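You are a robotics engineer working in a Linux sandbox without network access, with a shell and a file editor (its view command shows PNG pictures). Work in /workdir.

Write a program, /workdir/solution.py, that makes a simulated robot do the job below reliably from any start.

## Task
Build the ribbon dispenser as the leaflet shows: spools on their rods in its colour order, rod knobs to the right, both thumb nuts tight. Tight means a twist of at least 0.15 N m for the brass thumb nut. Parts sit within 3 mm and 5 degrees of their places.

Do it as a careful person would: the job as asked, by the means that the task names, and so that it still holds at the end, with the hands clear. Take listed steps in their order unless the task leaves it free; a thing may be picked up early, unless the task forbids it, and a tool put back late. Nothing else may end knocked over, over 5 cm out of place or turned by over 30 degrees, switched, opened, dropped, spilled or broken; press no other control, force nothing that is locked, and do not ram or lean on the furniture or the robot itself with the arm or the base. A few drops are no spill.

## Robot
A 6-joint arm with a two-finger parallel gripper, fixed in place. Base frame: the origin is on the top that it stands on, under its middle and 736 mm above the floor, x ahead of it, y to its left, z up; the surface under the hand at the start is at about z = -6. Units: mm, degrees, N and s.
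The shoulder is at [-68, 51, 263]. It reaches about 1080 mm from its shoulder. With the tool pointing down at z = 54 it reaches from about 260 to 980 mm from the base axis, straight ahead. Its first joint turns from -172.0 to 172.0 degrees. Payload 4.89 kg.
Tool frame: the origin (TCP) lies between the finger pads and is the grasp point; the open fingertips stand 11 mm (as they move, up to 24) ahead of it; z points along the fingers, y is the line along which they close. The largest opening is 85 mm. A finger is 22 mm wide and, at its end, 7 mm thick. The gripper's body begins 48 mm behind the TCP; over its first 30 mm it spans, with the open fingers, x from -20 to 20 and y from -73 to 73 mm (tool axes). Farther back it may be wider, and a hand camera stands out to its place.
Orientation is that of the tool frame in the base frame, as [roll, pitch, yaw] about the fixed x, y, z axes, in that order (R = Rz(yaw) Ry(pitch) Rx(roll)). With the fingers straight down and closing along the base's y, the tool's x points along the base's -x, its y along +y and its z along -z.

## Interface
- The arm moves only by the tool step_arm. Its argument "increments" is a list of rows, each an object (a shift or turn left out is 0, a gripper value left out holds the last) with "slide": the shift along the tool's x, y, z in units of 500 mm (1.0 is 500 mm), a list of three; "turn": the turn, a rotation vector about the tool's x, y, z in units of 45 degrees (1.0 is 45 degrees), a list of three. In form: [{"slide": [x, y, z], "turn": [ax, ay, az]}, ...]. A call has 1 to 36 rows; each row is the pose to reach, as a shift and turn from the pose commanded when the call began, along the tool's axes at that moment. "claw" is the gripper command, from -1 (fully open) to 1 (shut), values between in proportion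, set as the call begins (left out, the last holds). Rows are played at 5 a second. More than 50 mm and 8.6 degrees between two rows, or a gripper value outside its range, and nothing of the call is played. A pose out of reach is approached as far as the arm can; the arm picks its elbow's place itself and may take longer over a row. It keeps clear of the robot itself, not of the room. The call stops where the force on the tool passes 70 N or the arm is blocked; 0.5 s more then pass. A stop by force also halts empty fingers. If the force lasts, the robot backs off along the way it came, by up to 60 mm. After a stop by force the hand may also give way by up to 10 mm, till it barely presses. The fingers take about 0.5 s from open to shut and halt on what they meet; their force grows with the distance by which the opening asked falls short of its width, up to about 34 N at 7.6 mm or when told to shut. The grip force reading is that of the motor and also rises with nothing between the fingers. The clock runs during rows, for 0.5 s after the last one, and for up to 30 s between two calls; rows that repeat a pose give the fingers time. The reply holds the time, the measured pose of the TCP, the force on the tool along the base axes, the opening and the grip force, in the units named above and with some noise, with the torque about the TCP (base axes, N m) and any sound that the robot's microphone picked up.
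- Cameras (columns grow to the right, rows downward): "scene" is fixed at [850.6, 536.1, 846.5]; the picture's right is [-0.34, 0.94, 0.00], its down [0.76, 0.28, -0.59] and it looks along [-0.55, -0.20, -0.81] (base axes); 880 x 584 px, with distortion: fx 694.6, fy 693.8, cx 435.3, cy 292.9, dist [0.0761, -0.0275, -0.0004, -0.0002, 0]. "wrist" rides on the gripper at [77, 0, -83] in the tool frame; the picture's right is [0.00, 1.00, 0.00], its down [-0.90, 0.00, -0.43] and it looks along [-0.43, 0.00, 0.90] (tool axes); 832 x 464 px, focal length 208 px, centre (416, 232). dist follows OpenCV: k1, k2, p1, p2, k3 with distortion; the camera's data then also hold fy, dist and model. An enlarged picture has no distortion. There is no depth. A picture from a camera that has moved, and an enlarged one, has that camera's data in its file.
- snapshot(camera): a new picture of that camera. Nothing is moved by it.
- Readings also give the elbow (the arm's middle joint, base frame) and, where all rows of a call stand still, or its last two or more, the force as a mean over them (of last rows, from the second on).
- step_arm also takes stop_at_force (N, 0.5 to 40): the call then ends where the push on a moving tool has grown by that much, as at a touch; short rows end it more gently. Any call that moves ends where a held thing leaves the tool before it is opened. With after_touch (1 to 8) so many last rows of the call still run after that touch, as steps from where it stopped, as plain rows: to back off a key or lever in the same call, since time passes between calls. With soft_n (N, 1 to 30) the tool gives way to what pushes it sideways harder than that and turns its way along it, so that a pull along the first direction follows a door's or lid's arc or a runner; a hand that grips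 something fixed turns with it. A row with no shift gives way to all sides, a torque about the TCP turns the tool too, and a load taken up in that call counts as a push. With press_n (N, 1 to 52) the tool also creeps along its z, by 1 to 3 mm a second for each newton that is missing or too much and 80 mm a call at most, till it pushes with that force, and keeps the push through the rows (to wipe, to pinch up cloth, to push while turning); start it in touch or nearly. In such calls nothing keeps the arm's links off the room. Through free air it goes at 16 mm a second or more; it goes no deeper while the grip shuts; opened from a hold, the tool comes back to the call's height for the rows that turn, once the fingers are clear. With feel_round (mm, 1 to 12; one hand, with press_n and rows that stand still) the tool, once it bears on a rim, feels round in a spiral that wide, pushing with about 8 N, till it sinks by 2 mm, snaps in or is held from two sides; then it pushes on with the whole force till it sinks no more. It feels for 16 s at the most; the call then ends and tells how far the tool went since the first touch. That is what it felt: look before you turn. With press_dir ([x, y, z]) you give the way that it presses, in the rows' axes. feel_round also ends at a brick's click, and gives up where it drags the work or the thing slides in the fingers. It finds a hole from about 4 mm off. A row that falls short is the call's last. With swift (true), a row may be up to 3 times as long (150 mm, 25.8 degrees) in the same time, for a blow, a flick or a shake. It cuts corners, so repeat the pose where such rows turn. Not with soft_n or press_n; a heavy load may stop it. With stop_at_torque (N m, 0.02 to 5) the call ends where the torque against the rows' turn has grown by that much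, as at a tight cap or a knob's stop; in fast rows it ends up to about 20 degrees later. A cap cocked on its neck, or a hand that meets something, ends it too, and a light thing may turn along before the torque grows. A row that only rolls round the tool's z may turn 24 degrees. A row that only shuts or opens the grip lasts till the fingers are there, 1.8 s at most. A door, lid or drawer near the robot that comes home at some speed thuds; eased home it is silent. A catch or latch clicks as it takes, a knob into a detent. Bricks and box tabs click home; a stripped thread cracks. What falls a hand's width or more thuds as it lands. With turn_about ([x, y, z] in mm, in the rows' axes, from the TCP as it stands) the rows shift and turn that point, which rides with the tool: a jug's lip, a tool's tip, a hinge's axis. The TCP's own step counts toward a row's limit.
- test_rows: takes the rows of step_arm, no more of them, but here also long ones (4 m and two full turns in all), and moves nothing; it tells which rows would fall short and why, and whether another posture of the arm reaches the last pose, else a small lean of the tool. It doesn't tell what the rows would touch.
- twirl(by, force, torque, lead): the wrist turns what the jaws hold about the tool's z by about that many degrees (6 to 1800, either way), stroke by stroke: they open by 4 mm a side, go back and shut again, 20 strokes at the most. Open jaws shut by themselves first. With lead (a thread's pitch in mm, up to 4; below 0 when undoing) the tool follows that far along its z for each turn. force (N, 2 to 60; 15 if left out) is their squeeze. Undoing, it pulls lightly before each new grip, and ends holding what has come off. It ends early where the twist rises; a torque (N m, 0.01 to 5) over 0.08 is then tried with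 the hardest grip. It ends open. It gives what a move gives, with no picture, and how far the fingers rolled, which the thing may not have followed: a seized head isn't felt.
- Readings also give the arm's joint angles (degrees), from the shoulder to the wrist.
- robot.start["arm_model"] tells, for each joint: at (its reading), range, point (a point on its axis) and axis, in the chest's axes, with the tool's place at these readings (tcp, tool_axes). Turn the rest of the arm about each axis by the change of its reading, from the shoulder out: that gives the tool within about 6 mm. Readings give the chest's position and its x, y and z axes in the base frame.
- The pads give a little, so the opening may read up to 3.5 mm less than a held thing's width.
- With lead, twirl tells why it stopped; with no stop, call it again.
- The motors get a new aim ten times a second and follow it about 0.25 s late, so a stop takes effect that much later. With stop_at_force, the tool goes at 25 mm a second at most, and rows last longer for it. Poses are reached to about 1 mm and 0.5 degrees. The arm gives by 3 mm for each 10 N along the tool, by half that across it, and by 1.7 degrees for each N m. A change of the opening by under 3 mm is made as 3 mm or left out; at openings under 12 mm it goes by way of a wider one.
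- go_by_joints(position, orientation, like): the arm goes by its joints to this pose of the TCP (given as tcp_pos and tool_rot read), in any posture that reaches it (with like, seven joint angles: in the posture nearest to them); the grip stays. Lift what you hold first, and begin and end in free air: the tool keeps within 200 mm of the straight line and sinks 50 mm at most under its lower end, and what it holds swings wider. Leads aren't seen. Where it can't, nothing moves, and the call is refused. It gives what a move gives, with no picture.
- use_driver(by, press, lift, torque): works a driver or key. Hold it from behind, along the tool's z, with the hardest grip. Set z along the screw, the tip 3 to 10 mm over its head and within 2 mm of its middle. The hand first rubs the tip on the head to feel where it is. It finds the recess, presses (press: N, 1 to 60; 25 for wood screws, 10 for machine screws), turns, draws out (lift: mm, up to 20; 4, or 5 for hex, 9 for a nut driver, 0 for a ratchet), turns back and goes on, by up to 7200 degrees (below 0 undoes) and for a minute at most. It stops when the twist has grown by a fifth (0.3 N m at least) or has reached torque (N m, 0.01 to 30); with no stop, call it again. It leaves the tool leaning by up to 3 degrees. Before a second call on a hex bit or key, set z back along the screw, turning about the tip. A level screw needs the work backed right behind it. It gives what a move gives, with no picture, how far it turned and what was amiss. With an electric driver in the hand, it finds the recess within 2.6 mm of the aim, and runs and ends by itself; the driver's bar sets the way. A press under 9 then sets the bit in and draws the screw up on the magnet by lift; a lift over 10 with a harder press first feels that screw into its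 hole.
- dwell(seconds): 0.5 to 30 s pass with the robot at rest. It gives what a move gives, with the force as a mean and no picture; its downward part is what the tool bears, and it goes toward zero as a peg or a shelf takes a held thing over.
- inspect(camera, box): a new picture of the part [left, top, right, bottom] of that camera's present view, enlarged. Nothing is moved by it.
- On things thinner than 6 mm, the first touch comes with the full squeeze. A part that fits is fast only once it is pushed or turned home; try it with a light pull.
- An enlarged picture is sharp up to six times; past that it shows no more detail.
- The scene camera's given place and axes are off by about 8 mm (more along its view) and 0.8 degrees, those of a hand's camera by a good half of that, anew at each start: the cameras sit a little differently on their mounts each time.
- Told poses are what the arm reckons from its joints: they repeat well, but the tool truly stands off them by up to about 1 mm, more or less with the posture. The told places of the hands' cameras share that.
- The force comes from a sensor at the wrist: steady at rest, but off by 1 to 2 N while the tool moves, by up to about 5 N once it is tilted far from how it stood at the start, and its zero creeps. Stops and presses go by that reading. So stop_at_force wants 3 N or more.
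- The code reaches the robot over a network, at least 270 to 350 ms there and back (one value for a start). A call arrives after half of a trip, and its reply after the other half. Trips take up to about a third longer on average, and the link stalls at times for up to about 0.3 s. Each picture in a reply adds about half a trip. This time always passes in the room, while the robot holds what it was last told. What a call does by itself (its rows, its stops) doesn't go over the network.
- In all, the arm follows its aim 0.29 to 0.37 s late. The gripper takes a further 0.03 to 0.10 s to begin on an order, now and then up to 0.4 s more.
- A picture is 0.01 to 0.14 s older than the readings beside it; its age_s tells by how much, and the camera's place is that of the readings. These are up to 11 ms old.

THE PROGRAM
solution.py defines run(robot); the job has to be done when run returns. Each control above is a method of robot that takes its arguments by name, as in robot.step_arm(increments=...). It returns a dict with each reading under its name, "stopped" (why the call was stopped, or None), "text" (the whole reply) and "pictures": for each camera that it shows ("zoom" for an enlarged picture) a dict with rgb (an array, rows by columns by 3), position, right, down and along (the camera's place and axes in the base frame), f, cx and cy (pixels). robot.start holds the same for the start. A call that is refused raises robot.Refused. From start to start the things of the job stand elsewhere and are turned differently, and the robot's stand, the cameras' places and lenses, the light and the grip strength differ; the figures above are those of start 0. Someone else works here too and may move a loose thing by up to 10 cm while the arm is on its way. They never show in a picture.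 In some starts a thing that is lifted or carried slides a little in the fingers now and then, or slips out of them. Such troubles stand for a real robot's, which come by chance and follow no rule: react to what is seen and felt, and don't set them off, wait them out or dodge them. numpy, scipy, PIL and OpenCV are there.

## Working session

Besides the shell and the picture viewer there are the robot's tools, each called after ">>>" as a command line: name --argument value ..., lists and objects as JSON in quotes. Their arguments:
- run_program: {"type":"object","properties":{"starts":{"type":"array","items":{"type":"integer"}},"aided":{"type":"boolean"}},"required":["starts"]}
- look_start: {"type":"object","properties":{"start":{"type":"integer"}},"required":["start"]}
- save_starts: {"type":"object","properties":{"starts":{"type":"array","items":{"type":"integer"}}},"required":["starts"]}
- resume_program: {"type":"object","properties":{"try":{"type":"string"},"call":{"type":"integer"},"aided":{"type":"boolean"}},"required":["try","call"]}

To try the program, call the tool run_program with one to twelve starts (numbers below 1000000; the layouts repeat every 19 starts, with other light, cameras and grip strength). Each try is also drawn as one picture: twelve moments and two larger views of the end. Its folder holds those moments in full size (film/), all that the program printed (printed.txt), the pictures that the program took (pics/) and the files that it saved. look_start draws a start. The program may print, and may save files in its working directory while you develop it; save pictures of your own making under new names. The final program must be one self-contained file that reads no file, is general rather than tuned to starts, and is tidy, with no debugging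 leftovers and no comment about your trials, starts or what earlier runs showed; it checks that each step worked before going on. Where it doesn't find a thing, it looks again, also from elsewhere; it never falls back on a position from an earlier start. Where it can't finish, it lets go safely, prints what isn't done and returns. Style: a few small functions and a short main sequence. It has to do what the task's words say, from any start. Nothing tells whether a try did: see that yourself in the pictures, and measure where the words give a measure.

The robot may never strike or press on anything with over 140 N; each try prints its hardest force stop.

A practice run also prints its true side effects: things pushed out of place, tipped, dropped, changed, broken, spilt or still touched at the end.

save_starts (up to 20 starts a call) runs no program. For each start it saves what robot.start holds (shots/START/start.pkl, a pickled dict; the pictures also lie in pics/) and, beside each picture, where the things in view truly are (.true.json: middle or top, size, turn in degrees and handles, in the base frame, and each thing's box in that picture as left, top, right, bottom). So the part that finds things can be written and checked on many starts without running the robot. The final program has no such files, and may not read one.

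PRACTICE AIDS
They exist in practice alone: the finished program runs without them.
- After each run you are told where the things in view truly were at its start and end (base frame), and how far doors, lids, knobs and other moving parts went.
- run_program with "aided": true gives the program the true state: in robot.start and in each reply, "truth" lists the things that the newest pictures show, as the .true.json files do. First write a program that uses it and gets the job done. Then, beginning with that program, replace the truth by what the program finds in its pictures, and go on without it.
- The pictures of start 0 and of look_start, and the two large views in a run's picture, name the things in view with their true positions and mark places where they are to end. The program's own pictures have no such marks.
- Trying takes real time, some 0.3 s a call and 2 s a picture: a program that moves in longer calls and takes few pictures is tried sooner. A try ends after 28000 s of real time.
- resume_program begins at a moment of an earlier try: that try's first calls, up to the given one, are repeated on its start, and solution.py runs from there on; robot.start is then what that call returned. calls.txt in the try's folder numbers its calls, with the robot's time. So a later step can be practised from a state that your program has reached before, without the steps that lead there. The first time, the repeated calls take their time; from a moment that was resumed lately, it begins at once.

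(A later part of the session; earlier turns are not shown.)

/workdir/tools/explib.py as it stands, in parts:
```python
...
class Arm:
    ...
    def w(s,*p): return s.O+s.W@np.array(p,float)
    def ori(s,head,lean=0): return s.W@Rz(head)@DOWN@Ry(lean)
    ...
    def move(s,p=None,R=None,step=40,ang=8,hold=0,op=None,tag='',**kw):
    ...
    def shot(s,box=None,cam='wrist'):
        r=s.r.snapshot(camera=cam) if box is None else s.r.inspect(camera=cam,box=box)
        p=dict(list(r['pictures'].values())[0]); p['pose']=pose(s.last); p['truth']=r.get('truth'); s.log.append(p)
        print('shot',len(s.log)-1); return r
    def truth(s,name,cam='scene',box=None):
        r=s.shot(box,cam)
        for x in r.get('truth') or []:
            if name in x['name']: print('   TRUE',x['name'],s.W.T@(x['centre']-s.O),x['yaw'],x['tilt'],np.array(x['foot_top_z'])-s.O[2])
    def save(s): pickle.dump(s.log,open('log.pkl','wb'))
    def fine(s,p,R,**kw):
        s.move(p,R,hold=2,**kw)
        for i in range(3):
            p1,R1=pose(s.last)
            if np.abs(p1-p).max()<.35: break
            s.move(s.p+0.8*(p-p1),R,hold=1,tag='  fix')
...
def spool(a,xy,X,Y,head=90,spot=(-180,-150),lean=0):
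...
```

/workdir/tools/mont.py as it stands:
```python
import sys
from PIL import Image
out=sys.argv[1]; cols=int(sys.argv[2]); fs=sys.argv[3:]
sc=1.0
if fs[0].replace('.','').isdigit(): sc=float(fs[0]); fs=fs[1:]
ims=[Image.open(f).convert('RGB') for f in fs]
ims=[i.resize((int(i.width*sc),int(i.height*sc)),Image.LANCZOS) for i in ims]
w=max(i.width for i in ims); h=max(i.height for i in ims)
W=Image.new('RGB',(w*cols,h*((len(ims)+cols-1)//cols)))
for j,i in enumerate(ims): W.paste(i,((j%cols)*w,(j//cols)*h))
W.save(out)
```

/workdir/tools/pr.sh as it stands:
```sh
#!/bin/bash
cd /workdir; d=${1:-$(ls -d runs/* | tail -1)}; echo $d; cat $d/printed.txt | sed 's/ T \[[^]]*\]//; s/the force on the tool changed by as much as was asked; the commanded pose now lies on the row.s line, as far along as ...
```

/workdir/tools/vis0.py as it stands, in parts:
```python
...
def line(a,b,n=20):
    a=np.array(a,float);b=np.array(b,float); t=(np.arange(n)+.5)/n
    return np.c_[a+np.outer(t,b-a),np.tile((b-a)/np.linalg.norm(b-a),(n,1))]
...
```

View /tmp/a.png

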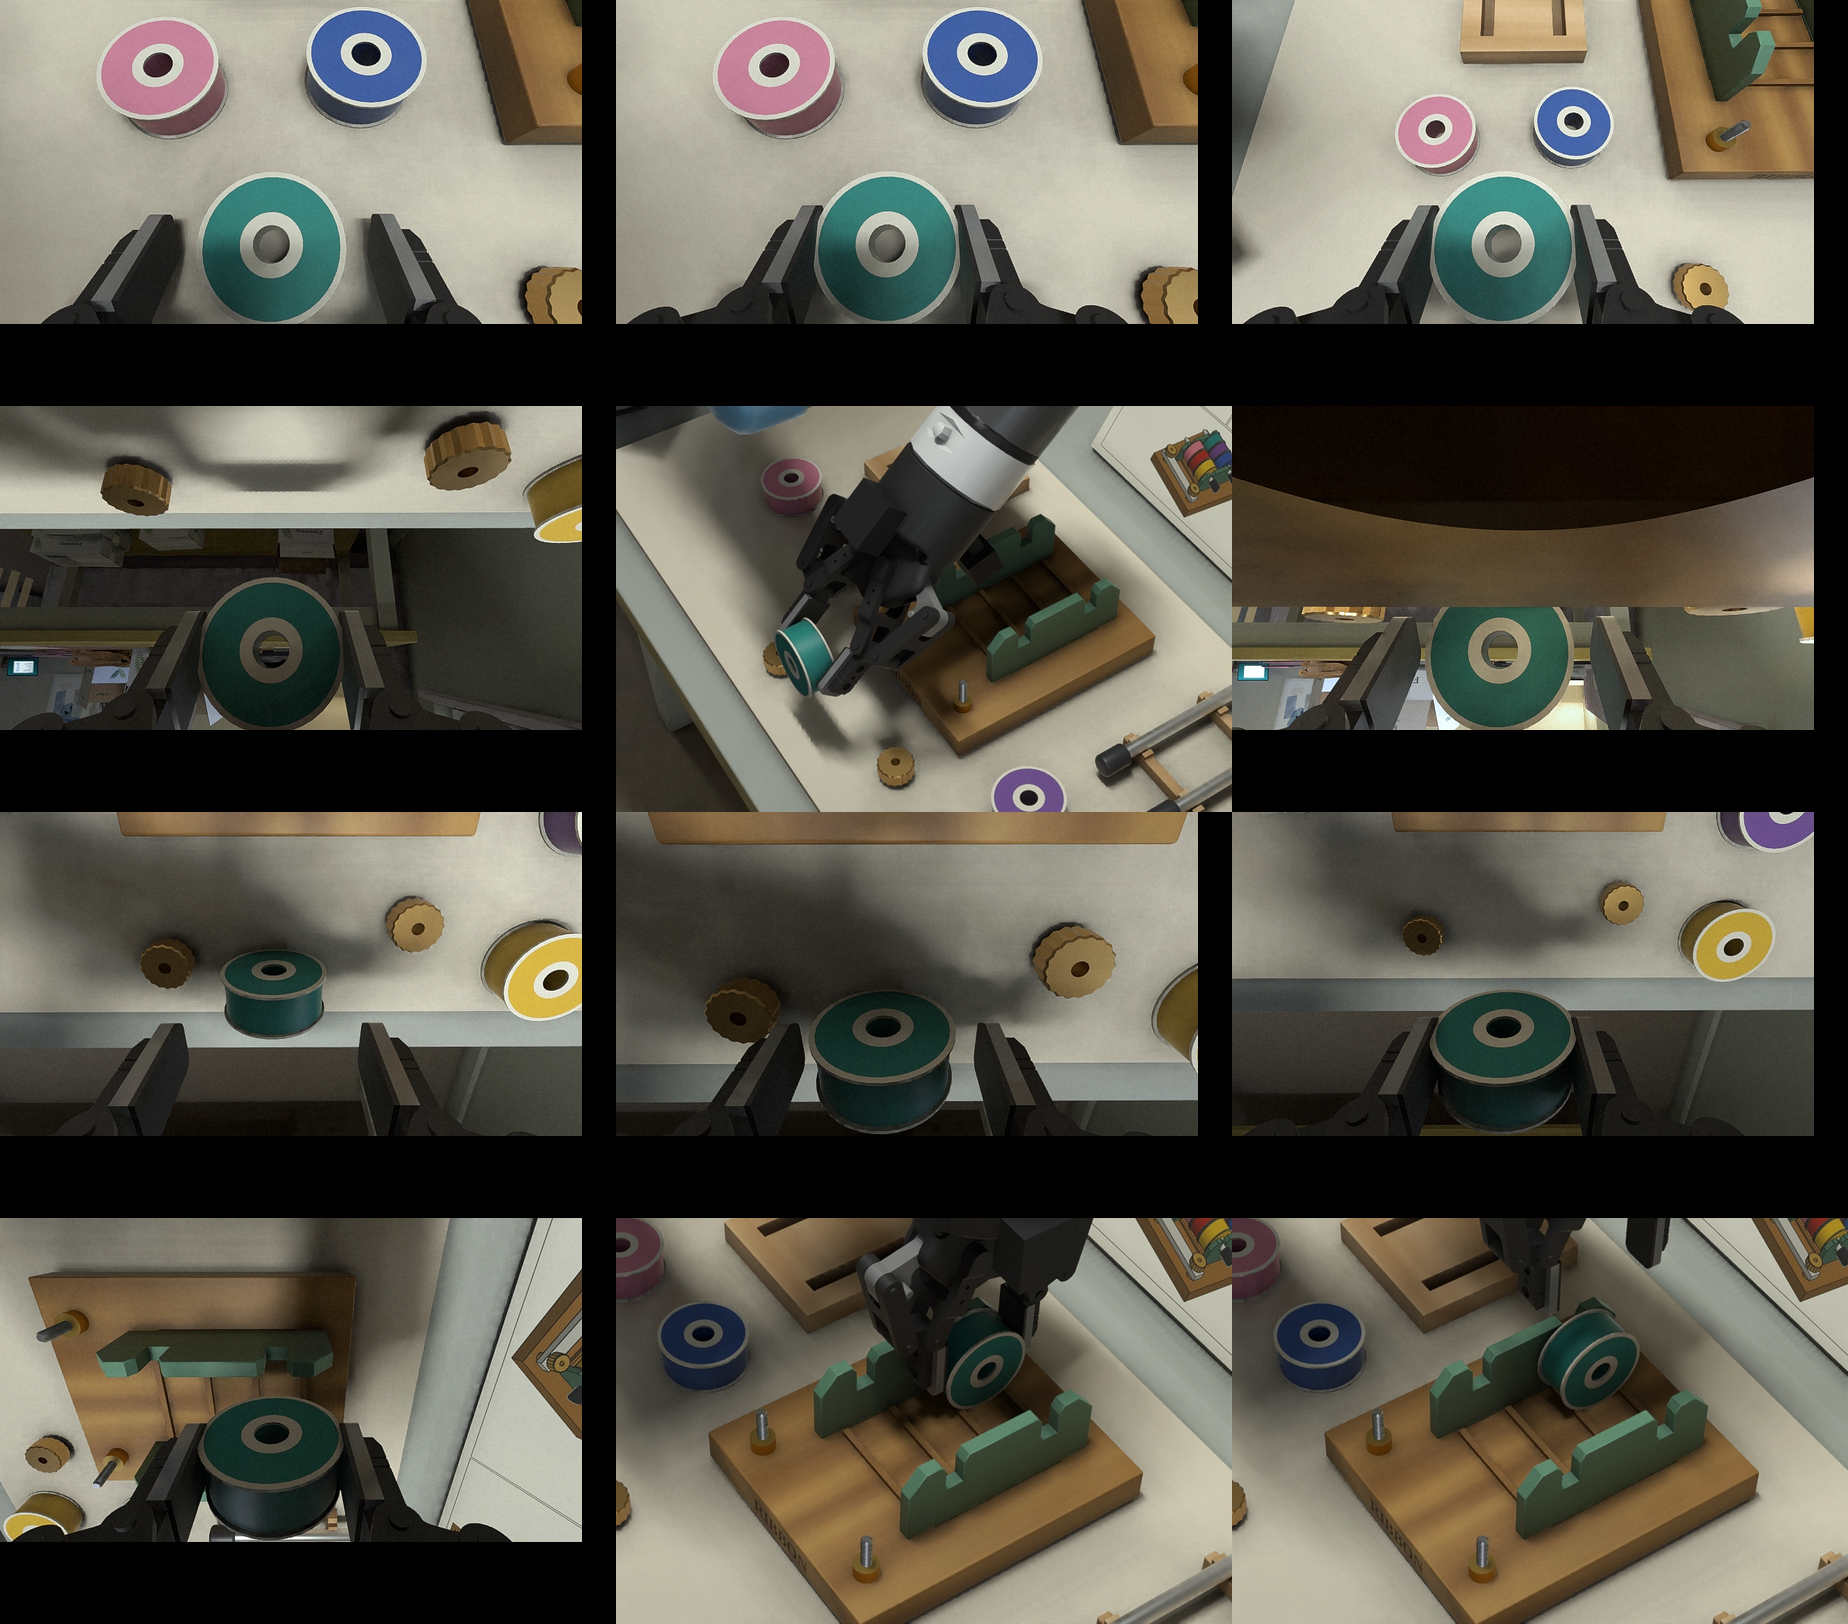

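```bash
cd /workdir; tail -3 runs/006_start1/calls.txt
sed -i 's/    p3=a.w(\*spot,26)-R3@off/    p3=a.w(spot[0],spot[1]-2.3,26)-R3@off/; s/p4=a.w(X,Y,47)/p4=a.w(X,Y,48)/; s/spot=(-10,-160)/spot=(-180,-150)/; s/; a.shot(\[216,130,616,353\])//g' tools/explib.py
cat tools/explib.py > solution.py; cat >> solution.py <<'E'
def run(robot):
    a=Arm(robot)
    a.move(a.w(0,0,140),a.ori(180),hold=2)
    for ax in range(3):
        for d in list(np.arange(0,2.6,.25))+list(np.arange(2.25,-.1,-.25)):
            q=np.array([0,0,140.]); q[ax]+=d; a.move(a.w(*q),tag=f'small{ax}')
    spool(a,(140,-75),0.5,47)
    spool(a,(-140,-55),24,47)
    R=a.ori(90); K=(144.2,50-56)
    a.move(a.w(*K,120),R,op=32); a.fine(a.w(*K,17+24-9),R,step=20); a.shot([216,0,616,300]); a.move(op=0,hold=1,tag='close')
    a.move(a.w(*K,100),step=10); a.shot([216,0,616,300]); a.truth('rod',box=[430,250,680,450])
    a.move(a.w(44.5+123+5,47,100),a.ori(180),hold=2); a.shot([216,0,616,300]); a.shot(); a.truth('o',box=[380,230,630,430])
    a.save()
E
```

```text
72 118.6 s step_arm
73 120.8 s step_arm
74 121.2 s inspect
```

>>> resume_program --try "runs/006_start1" --call 73 --aided true

```text
start 1: the program ran to its end; ended at 314 s after 125 calls; force stops 0; side effects: rib rod1 is still touched; picture: runs/007_start1/film.png
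truly, at the start (base frame, mm): green side panel middle [91.0, 360.0, 36.0], turned 48.0 degrees; green side panel middle [128.0, 401.0, 36.0], turned 48.0 degrees; spool rod middle [328.0, 610.0, 21.0], turned -132.0 degrees; spool rod middle [365.0, 651.0, 21.0], turned -132.0 degrees; pink ribbon spool middle [160.0, 258.0, 15.0], turned 48.0 degrees; red ribbon spool middle [482.0, 594.0, 15.0], turned 48.0 degrees; yellow ribbon spool middle [479.0, 462.0, 15.0], turned 48.0 degrees; teal ribbon spool middle [249.0, 246.0, 15.0], turned -18.0 degrees; purple ribbon spool middle [419.0, 523.0, 15.0], turned 48.0 degrees; blue ribbon spool middle [217.0, 328.0, 15.0], turned 48.0 degrees; guide bar middle [399.0, 695.0, 21.0], turned 138.0 degrees; brass thumb nut middle [338.0, 312.0, 12.0], turned -66.0 degrees; brass thumb nut middle [410.0, 425.0, 12.0], turned -107.0 degrees; dispenser base middle [269.0, 469.0, 29.0], turned 48.0 degrees; cream work board middle [288.0, 452.0, 9.0], turned 48.0 degrees
truly, at the end (base frame, mm): green side panel middle [230.0, 450.0, 42.0], turned 48.0 degrees; green side panel middle [284.0, 511.0, 42.0], turned 48.0 degrees; spool rod middle [311.0, 586.0, 89.0], turned -42.0 degrees; spool rod middle [365.0, 651.0, 21.0], turned -132.0 degrees; pink ribbon spool middle [160.0, 258.0, 15.0], turned 48.0 degrees; red ribbon spool middle [482.0, 594.0, 15.0], turned 48.0 degrees; yellow ribbon spool middle [479.0, 462.0, 15.0], turned 48.0 degrees; teal ribbon spool middle [217.0, 482.0, 52.0], turned 138.0 degrees; purple ribbon spool middle [234.0, 500.0, 52.0], turned 138.0 degrees; blue ribbon spool middle [251.0, 519.0, 52.0], turned 138.0 degrees; guide bar middle [399.0, 695.0, 21.0], turned 138.0 degrees;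 brass thumb nut middle [338.0, 312.0, 12.0], turned -66.0 degrees; brass thumb nut middle [410.0, 425.0, 12.0], turned -107.0 degrees; dispenser base middle [270.0, 469.0, 29.0], turned 48.0 degrees; cream work board middle [288.0, 452.0, 9.0], turned 48.0 degrees; leaflet middle [100.0, 713.0, 131.0], turned 47.0 degrees
.4 ["stopped in row 24: the force on the tool changed by as much as was asked; the commanded pose now lies on the row's line, as far along as the tool got"]
shot 4
 n1+1 at [24.7 47.  63.8] err [-0.07  0.07 -0.1 ] [0.  0.1 0. ] F [ 0.58 -1.09 -0.1 ] T [0.17 0.1  0.01] op 57.7 0.1 False t 294.4 ['mean force: [1.2, -0.46, -0.02]']
 n6+0 at [ 24.21  47.09 123.7 ] err [-0.56  0.17 -0.2 ] [0. 0. 0.] F [ 0.64  0.04 -0.3 ] T [ 0.01  0.11 -0.02] op 57.7 0.2 False t 296.7 []
shot 5
   TRUE pink ribbon spool [-230.27  -59.59   10.8 ] 48.0 0 [-0.2 21.8]
   TRUE red ribbon spool [234.88 -74.05  10.8 ] 48.0 0 [-0.2 21.8]
   TRUE yellow ribbon spool [ 134.78 -160.15   10.8 ] 48.0 0 [-0.2 21.8]
   TRUE teal ribbon spool [-25.67  47.94  47.8 ] 138.0 90 [12.8 82.8]
   TRUE purple ribbon spool [-0.92 47.35 47.8 ] 138.0 90 [21.8 73.8]
   TRUE blue ribbon spool [24.58 47.43 47.8 ] 138.0 90 [21.8 72.8]
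 n12+0 at [143.71  -5.97 120.1 ] err [-0.49  0.03  0.1 ] [-0.2  0.1  0.1] F [ 0.57  0.11 -0.7 ] T [-0.02  0.11  0.  ] op 31.5 0.1 False t 300.6 []
 n5+2 at [144.15  -5.71  32.3 ] err [-0.05  0.29  0.3 ] [-0.2 -0.   0.3] F [ 0.45 -0.8   0.  ] T [0.12 0.09 0.01] op 31.5 0.0 False t 303.0 ['mean force: [0.66, 0.34, -0.21]']
shot 6
close n1+1 at [144.22  -5.79  32.5 ] err [0.02 0.21 0.5 ] [-0.2 -0.   0.3] F [ 1.12 -0.2   0.7 ] T [0.03 0.16 0.  ] op 16.8 38.3 False t 305.2 ['mean force: [0.9, 0.55, 0.35]']
 n7+0 at [143.29  -5.81 100.1 ] err [-0.91  0.19  0.1 ] [-0.3 -0.   0.3] F [ 0.16  0.28 -0.3 ] T [-0.03  0.03 -0.02] op 16.8 37.6 False t 307.6 []
shot 7
shot 8
   TRUE spool rod [143.73  51.1   84.8 ] -132.0 90 [74.8 94.8]
   TRUE spool rod [198.95  51.03  16.8 ] -132.0 90 [ 6.8 26.8]
 n12+2 at [171.71  47.36  99.6 ] err [-0.79  0.36 -0.4 ] [-0.4 -0.2  0.1] F [ 0.34 -0.23 -0.5 ] T [0.04 0.05 0.  ] op 16.8 38.1 False t 312.5 ['mean force: [0.56, -0.01, -0.82]']
shot 9
shot 10
shot 11
   TRUE spool rod [114.52  47.67  84.8 ] -42.0 90 [73.8 94.8]
   TRUE spool rod [198.95  51.03  16.8 ] -132.0 90 [ 6.8 26.8]
   TRUE pink ribbon spool [-230.27  -59.59   10.8 ] 48.0 0 [-0.2 21.8]
   TRUE red ribbon spool [234.88 -74.05  10.8 ] 48.0 0 [-0.2 21.8]
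   TRUE yellow ribbon spool [ 134.78 -160.15   10.8 ] 48.0 0 [-0.2 21.8]
   TRUE teal ribbon spool [-25.67  47.94  47.8 ] 138.0 90 [12.8 82.8]
   TRUE purple ribbon spool [-0.92 47.35 47.8 ] 138.0 90 [21.8 73.8]
   TRUE blue ribbon spool [24.58 47.43 47.8 ] 138.0 90 [21.8 72.8]
   TRUE cream work board [ -0.46 -24.9    4.8 ] 48.0 0 [-6.2 15.8]
```

```bash
cd /workdir; tools/pr.sh | grep small | sed 's/err.*//; s/n1+0 at//' | paste - - - ; tools/pr.sh | grep -v small | grep -e TRUE -e close -e place -e stand -e png | tail -32; tail -2 $(ls -d runs/* | tail -1)/calls.txt
```

```text
small0  [ -0.08  -0.21 140.1 ] 	small0  [ -0.08  -0.21 140.1 ] 	small0  [  0.97  -0.48 140.1 ] 
small0  [  0.97  -0.48 140.1 ] 	small0  [  0.97  -0.48 140.1 ] 	small0  [  0.97  -0.48 140.  ] 
small0  [  1.5    0.28 139.9 ] 	small0  [  1.58   0.34 139.9 ] 	small0  [  2.33  -0.19 140.  ] 
small0  [  2.33  -0.19 140.  ] 	small0  [  2.33  -0.19 140.  ] 	small0  [  2.33  -0.19 140.  ] 
small0  [  2.33  -0.19 140.  ] 	small0  [  2.33  -0.19 140.  ] 	small0  [  2.33  -0.19 140.  ] 
small0  [  1.58   0.34 139.9 ] 	small0  [  1.03  -0.55 139.9 ] 	small0  [  1.03  -0.55 139.9 ] 
small0  [  1.03  -0.55 139.9 ] 	small0  [  1.03  -0.55 139.9 ] 	small0  [  0.29   0.13 139.9 ] 
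small1  [  0.36   0.05 139.9 ] 	small1  [  0.36   0.05 139.9 ] 	small1  [  0.36   0.05 139.9 ] 
small1  [  0.36   0.05 139.9 ] 	small1  [  0.36   0.05 139.9 ] 	small1  [  0.97   0.87 139.9 ] 
small1  [  0.97   0.87 139.9 ] 	small1  [ -0.06   1.56 140.1 ] 	small1  [  0.01   1.49 140.1 ] 
small1  [  0.01   1.49 140.1 ] 	small1  [  0.48   2.31 140.  ] 	small1  [  0.48   2.31 140.1 ] 
small1  [  0.01   1.49 139.8 ] 	small1  [ -0.06   1.56 139.7 ] 	small1  [ -0.06   1.56 139.8 ] 
small1  [ -0.06   1.56 139.7 ] 	small1  [  0.09   0.35 140.  ] 	small1  [  0.16   0.42 140.1 ] 
small1  [  0.09   0.35 140.1 ] 	small1  [  0.16   0.42 140.1 ] 	small1  [  0.09   0.35 140.1 ] 
small2  [  0.09   0.35 140.1 ] 	small2  [  0.09   0.35 140.1 ] 	small2  [  0.16   0.42 140.1 ] 
small2  [  0.09   0.35 140.1 ] 	small2  [  0.37   0.33 141.2 ] 	small2  [  0.37   0.33 141.1 ] 
small2  [  0.37   0.33 141.2 ] 	small2  [  0.37   0.33 141.2 ] 	small2  [  0.37   0.33 141.2 ] 
small2  [  0.09   0.35 142.1 ] 	small2  [  0.09   0.35 142.  ] 	small2  [  0.09   0.35 142.  ] 
small2  [  0.09   0.35 142.  ] 	small2  [  0.09   0.35 142.  ] 	small2  [  0.1    0.49 140.6 ] 
small2  [  0.1    0.49 140.6 ] 	small2  [  0.1    0.49 140.6 ] 	small2  [  0.1    0.49 140.6 ] 
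small2  [  0.1    0.49 140.6 ] 	small2  [  0.16   0.42 140.1 ] 	small2  [  0.16   0.42 140.1 ] 
   TRUE teal ribbon spool [-25.67  47.94  47.8 ] 138.0 90 [12.8 82.8]
   TRUE purple ribbon spool [-0.92 47.35 47.8 ] 138.0 90 [21.8 73.8]
   TRUE blue ribbon spool [-140.11  -55.11   10.8 ] 48.0 0 [-0.2 21.8]
close n1+1 at [-140.29  -62.53   26.3 ] err [-0.29 -0.79  1.  ] [-0.3   0.14  0.14] F [ 1.52 -0.65  1.8 ] op 52.1 37.8 False t 256.2 []
   TRUE pink ribbon spool [-230.27  -59.59   10.8 ] 48.0 0 [-0.2 21.8]
   TRUE red ribbon spool [234.88 -74.05  10.8 ] 48.0 0 [-0.2 21.8]
   TRUE yellow ribbon spool [ 134.78 -160.15   10.8 ] 48.0 0 [-0.2 21.8]
   TRUE teal ribbon spool [-25.67  47.94  47.8 ] 138.0 90 [12.8 82.8]
   TRUE purple ribbon spool [-0.92 47.35 47.8 ] 138.0 90 [21.8 73.8]
   TRUE blue ribbon spool [-179.86 -151.45   76.8 ] 48.0 90 [ 50.8 101.8]
stand n10+0 at [-179.43 -136.53   33.  ] err [ 0.57 -0.83  4.26] [-0.2   0.14  0.26] F [ 0.09 -2.34 -0.3 ] op 52.1 38.0 True t 266.2 ["stopped in row 10: "]
close n1+1 at [-180.46 -152.13   41.7 ] err [-0.46  0.17  0.16] [ 0.   0.2 -0.3] F [ 1.01  0.37 -0.2 ] op 52.1 37.9 False t 275.9 []
place n24+0 at [24.76 46.92 63.9 ] err [ 0.76 -0.08  4.36] [ 0.3  0.2 -0.2] F [ 0.51 -1.02  0.2 ] op 52.1 37.7 True t 292.4 ["stopped in row 24: "]
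   TRUE pink ribbon spool [-230.27  -59.59   10.8 ] 48.0 0 [-0.2 21.8]
   TRUE red ribbon spool [234.88 -74.05  10.8 ] 48.0 0 [-0.2 21.8]
   TRUE yellow ribbon spool [ 134.78 -160.15   10.8 ] 48.0 0 [-0.2 21.8]
   TRUE teal ribbon spool [-25.67  47.94  47.8 ] 138.0 90 [12.8 82.8]
   TRUE purple ribbon spool [-0.92 47.35 47.8 ] 138.0 90 [21.8 73.8]
   TRUE blue ribbon spool [24.58 47.43 47.8 ] 138.0 90 [21.8 72.8]
close n1+1 at [144.22  -5.79  32.5 ] err [0.02 0.21 0.5 ] [-0.2 -0.   0.3] F [ 1.12 -0.2   0.7 ] op 16.8 38.3 False t 305.2 []
   TRUE spool rod [143.73  51.1   84.8 ] -132.0 90 [74.8 94.8]
   TRUE spool rod [198.95  51.03  16.8 ] -132.0 90 [ 6.8 26.8]
   TRUE spool rod [114.52  47.67  84.8 ] -42.0 90 [73.8 94.8]
   TRUE spool rod [198.95  51.03  16.8 ] -132.0 90 [ 6.8 26.8]
   TRUE pink ribbon spool [-230.27  -59.59   10.8 ] 48.0 0 [-0.2 21.8]
   TRUE red ribbon spool [234.88 -74.05  10.8 ] 48.0 0 [-0.2 21.8]
   TRUE yellow ribbon spool [ 134.78 -160.15   10.8 ] 48.0 0 [-0.2 21.8]
   TRUE teal ribbon spool [-25.67  47.94  47.8 ] 138.0 90 [12.8 82.8]
   TRUE purple ribbon spool [-0.92 47.35 47.8 ] 138.0 90 [21.8 73.8]
   TRUE blue ribbon spool [24.58 47.43 47.8 ] 138.0 90 [21.8 72.8]
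   TRUE cream work board [ -0.46 -24.9    4.8 ] 48.0 0 [-6.2 15.8]
175_zoom.png 193_zoom.png 196_zoom.png 204_zoom.png 221_zoom.png 224_zoom.png 228_zoom.png 231_zoom.png 232_zoom.png 234_zoom.png 235_wrist.png 236_zoom.png 
197 313.4 s snapshot
198 313.9 s inspect
```

```bash
cd /workdir; cat > /tmp/lf.py <<'E'
import cv2, numpy as np
from PIL import Image
im=np.array(Image.open('/workdir/runs/002_start1/pics/006_zoom.png').convert('RGB'))
src=np.float32([[260.5,64.5],[481.5,256],[269.5,528],[62,332.5]])-0.5
s=7
dst=np.float32([[-75,90],[75,90],[75,-90],[-75,-90]]); d=np.c_[(dst[:,0]+85)*s,(95-dst[:,1])*s].astype(np.float32)
o=cv2.warpPerspective(im,cv2.getPerspectiveTransform(src,d),(170*s,190*s),flags=cv2.INTER_CUBIC)
ov=o.copy()
for x in range(-80,81,10): cv2.line(ov,((x+85)*s,0),((x+85)*s,9999),(0,255,255),1); cv2.putText(o,str(x),((x+85)*s+2,12),0,.4,(255,0,0))
for y in range(-90,91,10): cv2.line(ov,(0,(95-y)*s),(9999,(95-y)*s),(0,255,255),1); cv2.putText(o,str(y),(2,(95-y)*s-2),0,.4,(255,0,0))
Image.fromarray(cv2.addWeighted(o,.8,ov,.2,0)).save('/tmp/a.png')
E
python3 /tmp/lf.py; cd runs/007_start1/pics; python3 /workdir/tools/mont.py /tmp/b.png 2 228_zoom.png 231_zoom.png 234_zoom.png 236_zoom.png
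```

```text
(no output)
```

View /tmp/a.png

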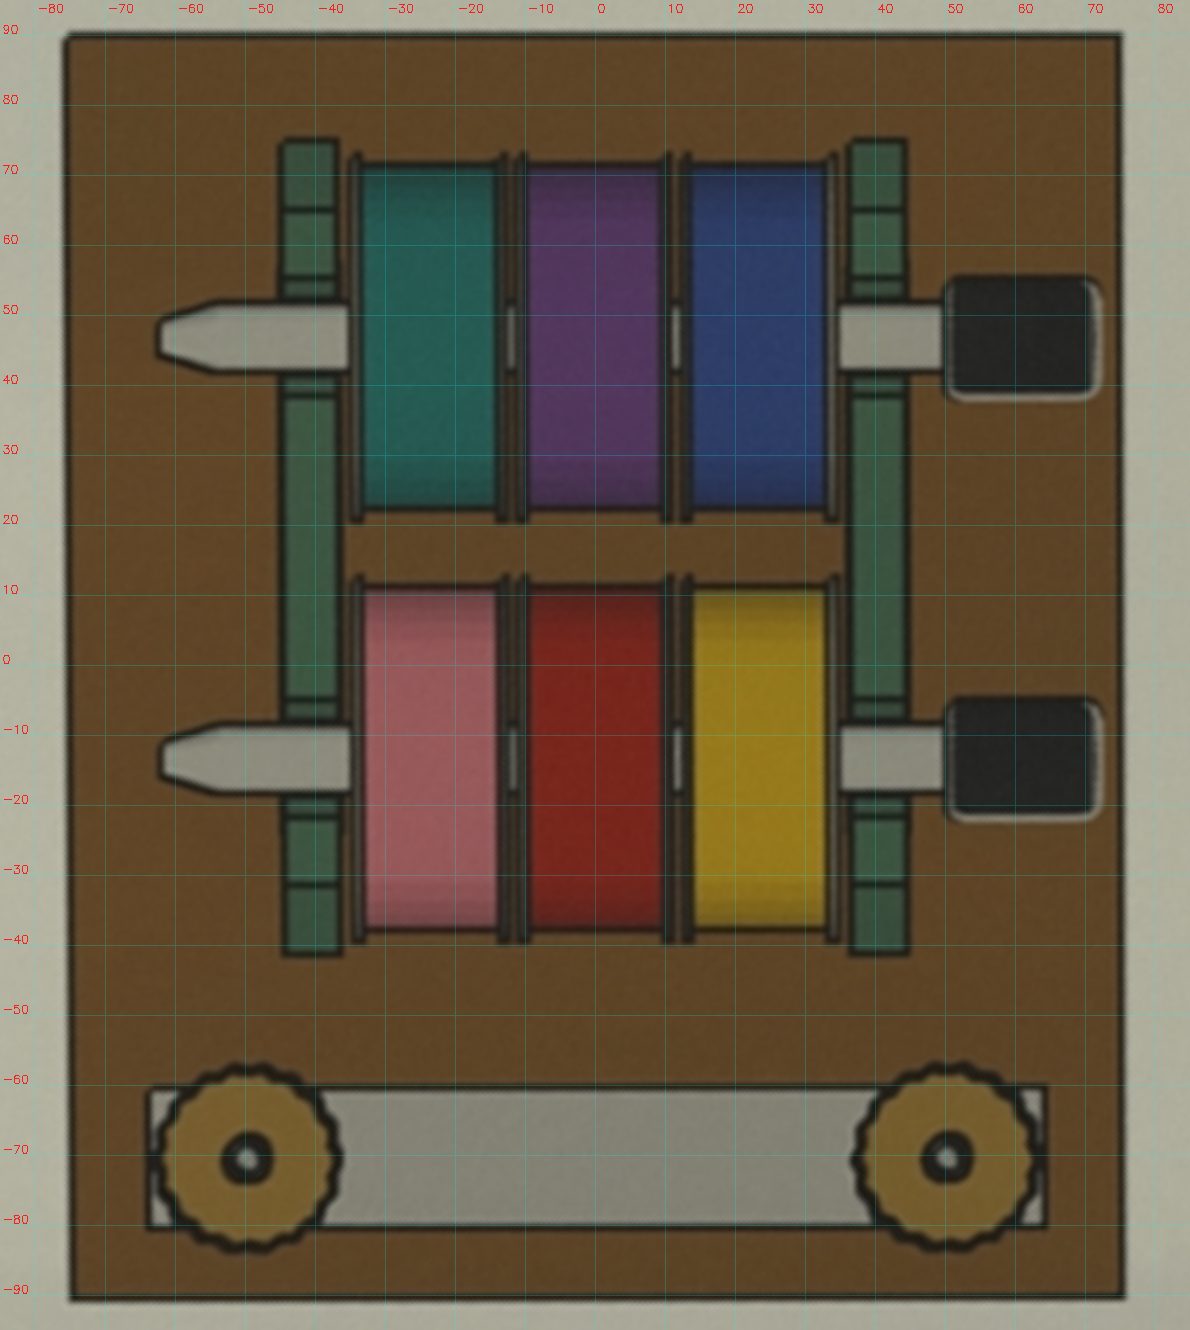

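View /tmp/b.png

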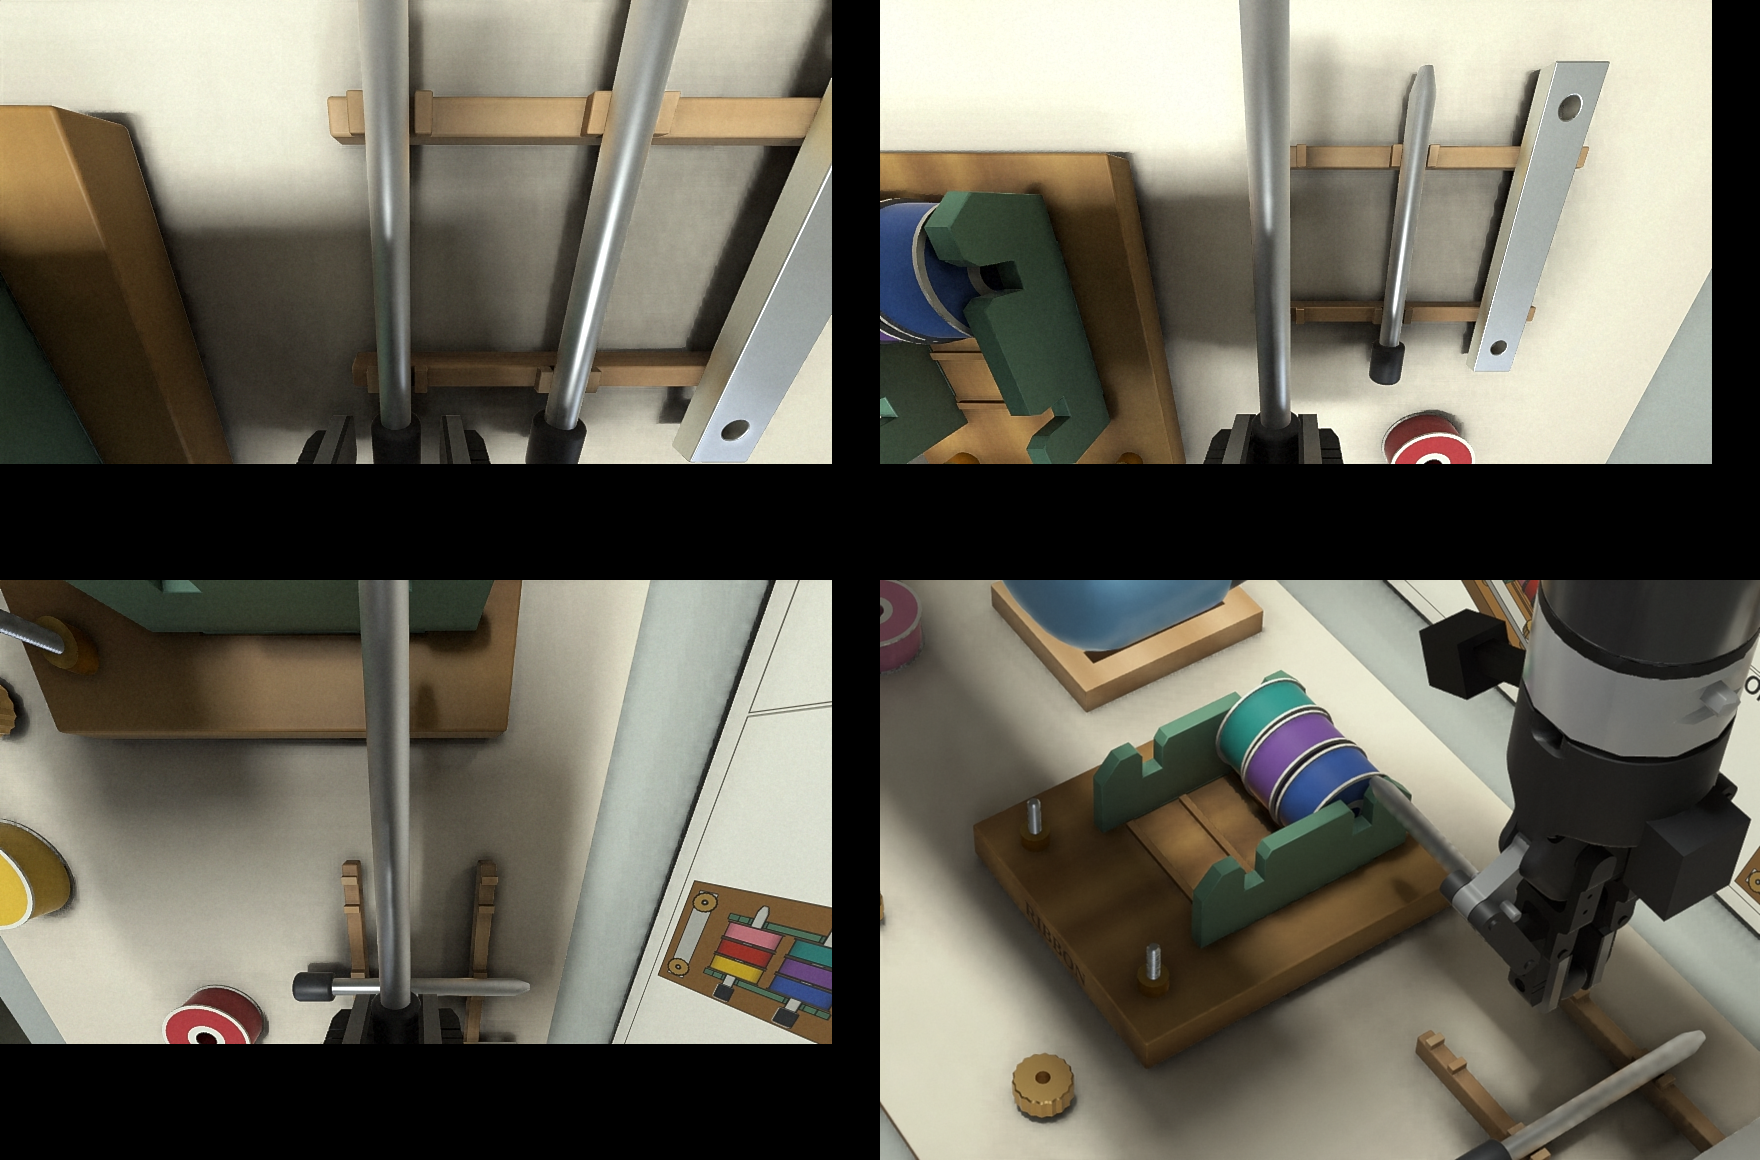

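```bash
cd /workdir; cat tools/explib.py > solution.py; cat >> solution.py <<'E'
def run(robot):
    a=Arm(robot); R=a.ori(180); B=[420,230,560,330]
    def at(x,z=53.3): return a.w(x+124.2,46.7,z+14.8)
    a.move(at(50),R,hold=2,step=10); a.truth('rod',box=B)
    for x in (40,36,34,32,29,26,20,14,11,8,5,0,-10,-14,-18,-25,-35,-40,-50,-65.5):
        r=a.move(at(x),R,step=2,stop_at_force=5,tag=f'x={x}')
        if x in (34,26,8,-18,-65.5) or r['stopped']: a.truth(' ',box=B)
        if r['stopped']: break
    else:
        a.move(at(-62),R,step=2); a.move(op=30,hold=1); a.move(a.p+[0,0,50]); a.truth(' ',box=[380,230,630,430])
    a.save()
E
```

```text
(no output)
```

>>> resume_program --try "runs/007_start1" --call 195 --aided true

```text
start 1: the program ran to its end; ended at 327 s after 12 calls; force stops 0; side effects: rib rod1 is still touched; picture: runs/008_start1/film.png
truly, at the start (base frame, mm): green side panel middle [91.0, 360.0, 36.0], turned 48.0 degrees; green side panel middle [128.0, 401.0, 36.0], turned 48.0 degrees; spool rod middle [328.0, 610.0, 21.0], turned -132.0 degrees; spool rod middle [365.0, 651.0, 21.0], turned -132.0 degrees; pink ribbon spool middle [160.0, 258.0, 15.0], turned 48.0 degrees; red ribbon spool middle [482.0, 594.0, 15.0], turned 48.0 degrees; yellow ribbon spool middle [479.0, 462.0, 15.0], turned 48.0 degrees; teal ribbon spool middle [249.0, 246.0, 15.0], turned -18.0 degrees; purple ribbon spool middle [419.0, 523.0, 15.0], turned 48.0 degrees; blue ribbon spool middle [217.0, 328.0, 15.0], turned 48.0 degrees; guide bar middle [399.0, 695.0, 21.0], turned 138.0 degrees; brass thumb nut middle [338.0, 312.0, 12.0], turned -66.0 degrees; brass thumb nut middle [410.0, 425.0, 12.0], turned -107.0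 degrees; dispenser base middle [269.0, 469.0, 29.0], turned 48.0 degrees; cream work board middle [288.0, 452.0, 9.0], turned 48.0 degrees
truly, at the end (base frame, mm): green side panel middle [229.0, 449.0, 42.0], turned 48.0 degrees; green side panel middle [284.0, 510.0, 42.0], turned 48.0 degrees; spool rod middle [298.0, 570.0, 59.0], turned -42.0 degrees; spool rod middle [365.0, 651.0, 21.0], turned -132.0 degrees; pink ribbon spool middle [160.0, 258.0, 15.0], turned 48.0 degrees; red ribbon spool middle [482.0, 594.0, 15.0], turned 48.0 degrees; yellow ribbon spool middle [479.0, 462.0, 15.0], turned 48.0 degrees; teal ribbon spool middle [215.0, 480.0, 53.0], turned 145.0 degrees; purple ribbon spool middle [230.0, 497.0, 53.0], turned 138.0 degrees; blue ribbon spool middle [246.0, 512.0, 53.0], turned 138.0 degrees; guide bar middle [399.0, 695.0, 21.0], turned 138.0 degrees; brass thumb nut middle [338.0, 312.0, 12.0], turned -66.0 degrees; brass thumb nut middle [410.0, 425.0, 12.0], turned -107.0 degrees; dispenser base middle [269.0, 469.0, 29.0], turned 48.0 degrees; cream work board middle [288.0, 452.0, 9.0], turned 48.0 degrees; leaflet middle [100.0, 713.0, 131.0], turned 47.0 degrees
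2  0.21 -0.01] op 16.8 37.8 False t 323.1 []
x=26 n2+0 at [151.56  46.58  68.6 ] err [ 1.36 -0.12  0.5 ] [0.2 0.  0.3] F [ 4.16 -0.29  0.9 ] T [0.07 0.18 0.  ] op 16.8 38.2 False t 324.6 []
shot 2
   TRUE green side panel [-42.16  16.94  37.8 ] 48.0 4 [ 7.8 67.8]
   TRUE green side panel [39.97 16.88 37.8 ] 48.0 0 [ 7.8 66.8]
   TRUE spool rod [93.93 46.63 52.8 ] -42.0 89 [42.8 63.8]
   TRUE spool rod [198.95  51.03  16.8 ] -132.0 90 [ 6.8 26.8]
   TRUE pink ribbon spool [-230.27  -59.59   10.8 ] 48.0 0 [-0.2 21.8]
   TRUE red ribbon spool [234.88 -74.05  10.8 ] 48.0 0 [-0.2 21.8]
   TRUE yellow ribbon spool [ 134.78 -160.15   10.8 ] 48.0 0 [-0.2 21.8]
   TRUE teal ribbon spool [-27.75  48.75  48.8 ] 145.0 94 [12.8 83.8]
   TRUE purple ribbon spool [-5.82 48.31 48.8 ] 138.0 94 [20.8 76.8]
   TRUE blue ribbon spool [16.77 47.13 48.8 ] 138.0 94 [22.8 74.8]
   TRUE guide bar [254.4   55.21  16.8 ] 138.0 0 [11.8 20.8]
   TRUE brass thumb nut [ -71.04 -155.74    7.8 ] -66.0 0 [-0.2 14.8]
   TRUE brass thumb nut [  61.11 -133.63    7.8 ] -107.0 0 [-0.2 14.8]
   TRUE dispenser base [ 0.13 -0.15 24.8 ] 48.0 0 [-0.2 49.8]
   TRUE cream work board [ -0.46 -24.9    4.8 ] 48.0 0 [-6.2 15.8]
x=20 n3+0 at [151.22  46.81  69.1 ] err [7.02 0.11 1.  ] [ 0.2 -0.1  0.3] F [ 2.04 -0.32 -0.2 ] T [0.05 0.03 0.  ] op 16.8 37.2 True t 326.6 ["stopped in row 3: the force on the tool changed by as much as was asked; the commanded pose now lies on the row's line, as far along as the tool got"]
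shot 3
   TRUE green side panel [-42.16  16.94  37.8 ] 48.0 4 [ 7.8 67.8]
   TRUE green side panel [39.97 16.88 37.8 ] 48.0 0 [ 7.8 66.8]
   TRUE spool rod [93.93 46.63 54.8 ] -42.0 89 [42.8 65.8]
   TRUE spool rod [198.95  51.03  16.8 ] -132.0 90 [ 6.8 26.8]
   TRUE pink ribbon spool [-230.27  -59.59   10.8 ] 48.0 0 [-0.2 21.8]
   TRUE red ribbon spool [234.88 -74.05  10.8 ] 48.0 0 [-0.2 21.8]
   TRUE yellow ribbon spool [ 134.78 -160.15   10.8 ] 48.0 0 [-0.2 21.8]
   TRUE teal ribbon spool [-28.49  48.08  48.8 ] 145.0 94 [12.8 84.8]
   TRUE purple ribbon spool [-5.82 48.31 48.8 ] 138.0 94 [20.8 76.8]
   TRUE blue ribbon spool [16.03 46.46 48.8 ] 138.0 94 [22.8 74.8]
   TRUE guide bar [254.4   55.21  16.8 ] 138.0 0 [11.8 20.8]
   TRUE brass thumb nut [ -71.04 -155.74    7.8 ] -66.0 0 [-0.2 14.8]
   TRUE brass thumb nut [  61.11 -133.63    7.8 ] -107.0 0 [-0.2 14.8]
   TRUE dispenser base [-0.54  0.59 24.8 ] 48.0 0 [-0.2 49.8]
   TRUE cream work board [ -0.46 -24.9    4.8 ] 48.0 0 [-6.2 15.8]
```

```bash
cd /workdir; tools/pr.sh | grep -v -e pink -e red -e yellow -e nut -e guide -e leaflet -e cream -e 198.95 | sed 's/err.*F/F/'; cd $(ls -d runs/* | tail -1)/pics; python3 /workdir/tools/mont.py /tmp/a.png 3 0.6 *_zoom.png
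```

```text
runs/008_start1
 n4+2 at [173.89  47.04  67.7 ] False t 314.2 []
   TRUE spool rod [116.6   46.85  52.8 ] -42.0 89 [41.8 62.8]
x=40 n5+0 at [164.29  46.34  67.6 ] False t 317.0 []
x=36 n3+0 at [160.82  46.31  68.3 ] False t 318.5 []
x=34 n1+0 at [158.79  46.63  67.9 ] False t 319.7 []
   TRUE green side panel [-40.75  16.86  37.8 ] 48.0 0 [ 7.8 66.8]
   TRUE green side panel [39.97 16.88 37.8 ] 48.0 0 [ 7.8 66.8]
   TRUE spool rod [100.99  46.26  52.8 ] -42.0 89 [41.8 62.8]
   TRUE teal ribbon spool [-25.67  47.94  47.8 ] 138.0 90 [12.8 82.8]
   TRUE purple ribbon spool [-0.92 47.35 47.8 ] 138.0 90 [19.8 75.8]
   TRUE blue ribbon spool [21.01 46.91 47.8 ] 138.0 90 [21.8 72.8]
   TRUE dispenser base [ 0.13 -0.15 24.8 ] 48.0 0 [-0.2 49.8]
x=32 n2+0 at [156.16  46.41  67.9 ] False t 321.7 []
x=29 n2+0 at [153.9   46.53  67.8 ] False t 323.1 []
x=26 n2+0 at [151.56  46.58  68.6 ] False t 324.6 []
   TRUE green side panel [-42.16  16.94  37.8 ] 48.0 4 [ 7.8 67.8]
   TRUE green side panel [39.97 16.88 37.8 ] 48.0 0 [ 7.8 66.8]
   TRUE spool rod [93.93 46.63 52.8 ] -42.0 89 [42.8 63.8]
   TRUE teal ribbon spool [-27.75  48.75  48.8 ] 145.0 94 [12.8 83.8]
   TRUE purple ribbon spool [-5.82 48.31 48.8 ] 138.0 94 [20.8 76.8]
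   TRUE blue ribbon spool [16.77 47.13 48.8 ] 138.0 94 [22.8 74.8]
   TRUE dispenser base [ 0.13 -0.15 24.8 ] 48.0 0 [-0.2 49.8]
x=20 n3+0 at [151.22  46.81  69.1 ] F [ 2.04 -0.32 -0.2 ] op 16.8 37.2 True t 326.6 ["stopped in row 3: "]
   TRUE green side panel [-42.16  16.94  37.8 ] 48.0 4 [ 7.8 67.8]
   TRUE green side panel [39.97 16.88 37.8 ] 48.0 0 [ 7.8 66.8]
   TRUE spool rod [93.93 46.63 54.8 ] -42.0 89 [42.8 65.8]
   TRUE teal ribbon spool [-28.49  48.08  48.8 ] 145.0 94 [12.8 84.8]
   TRUE purple ribbon spool [-5.82 48.31 48.8 ] 138.0 94 [20.8 76.8]
   TRUE blue ribbon spool [16.03 46.46 48.8 ] 138.0 94 [22.8 74.8]
   TRUE dispenser base [-0.54  0.59 24.8 ] 48.0 0 [-0.2 49.8]
237_zoom.png 242_zoom.png 246_zoom.png 248_zoom.png 
```

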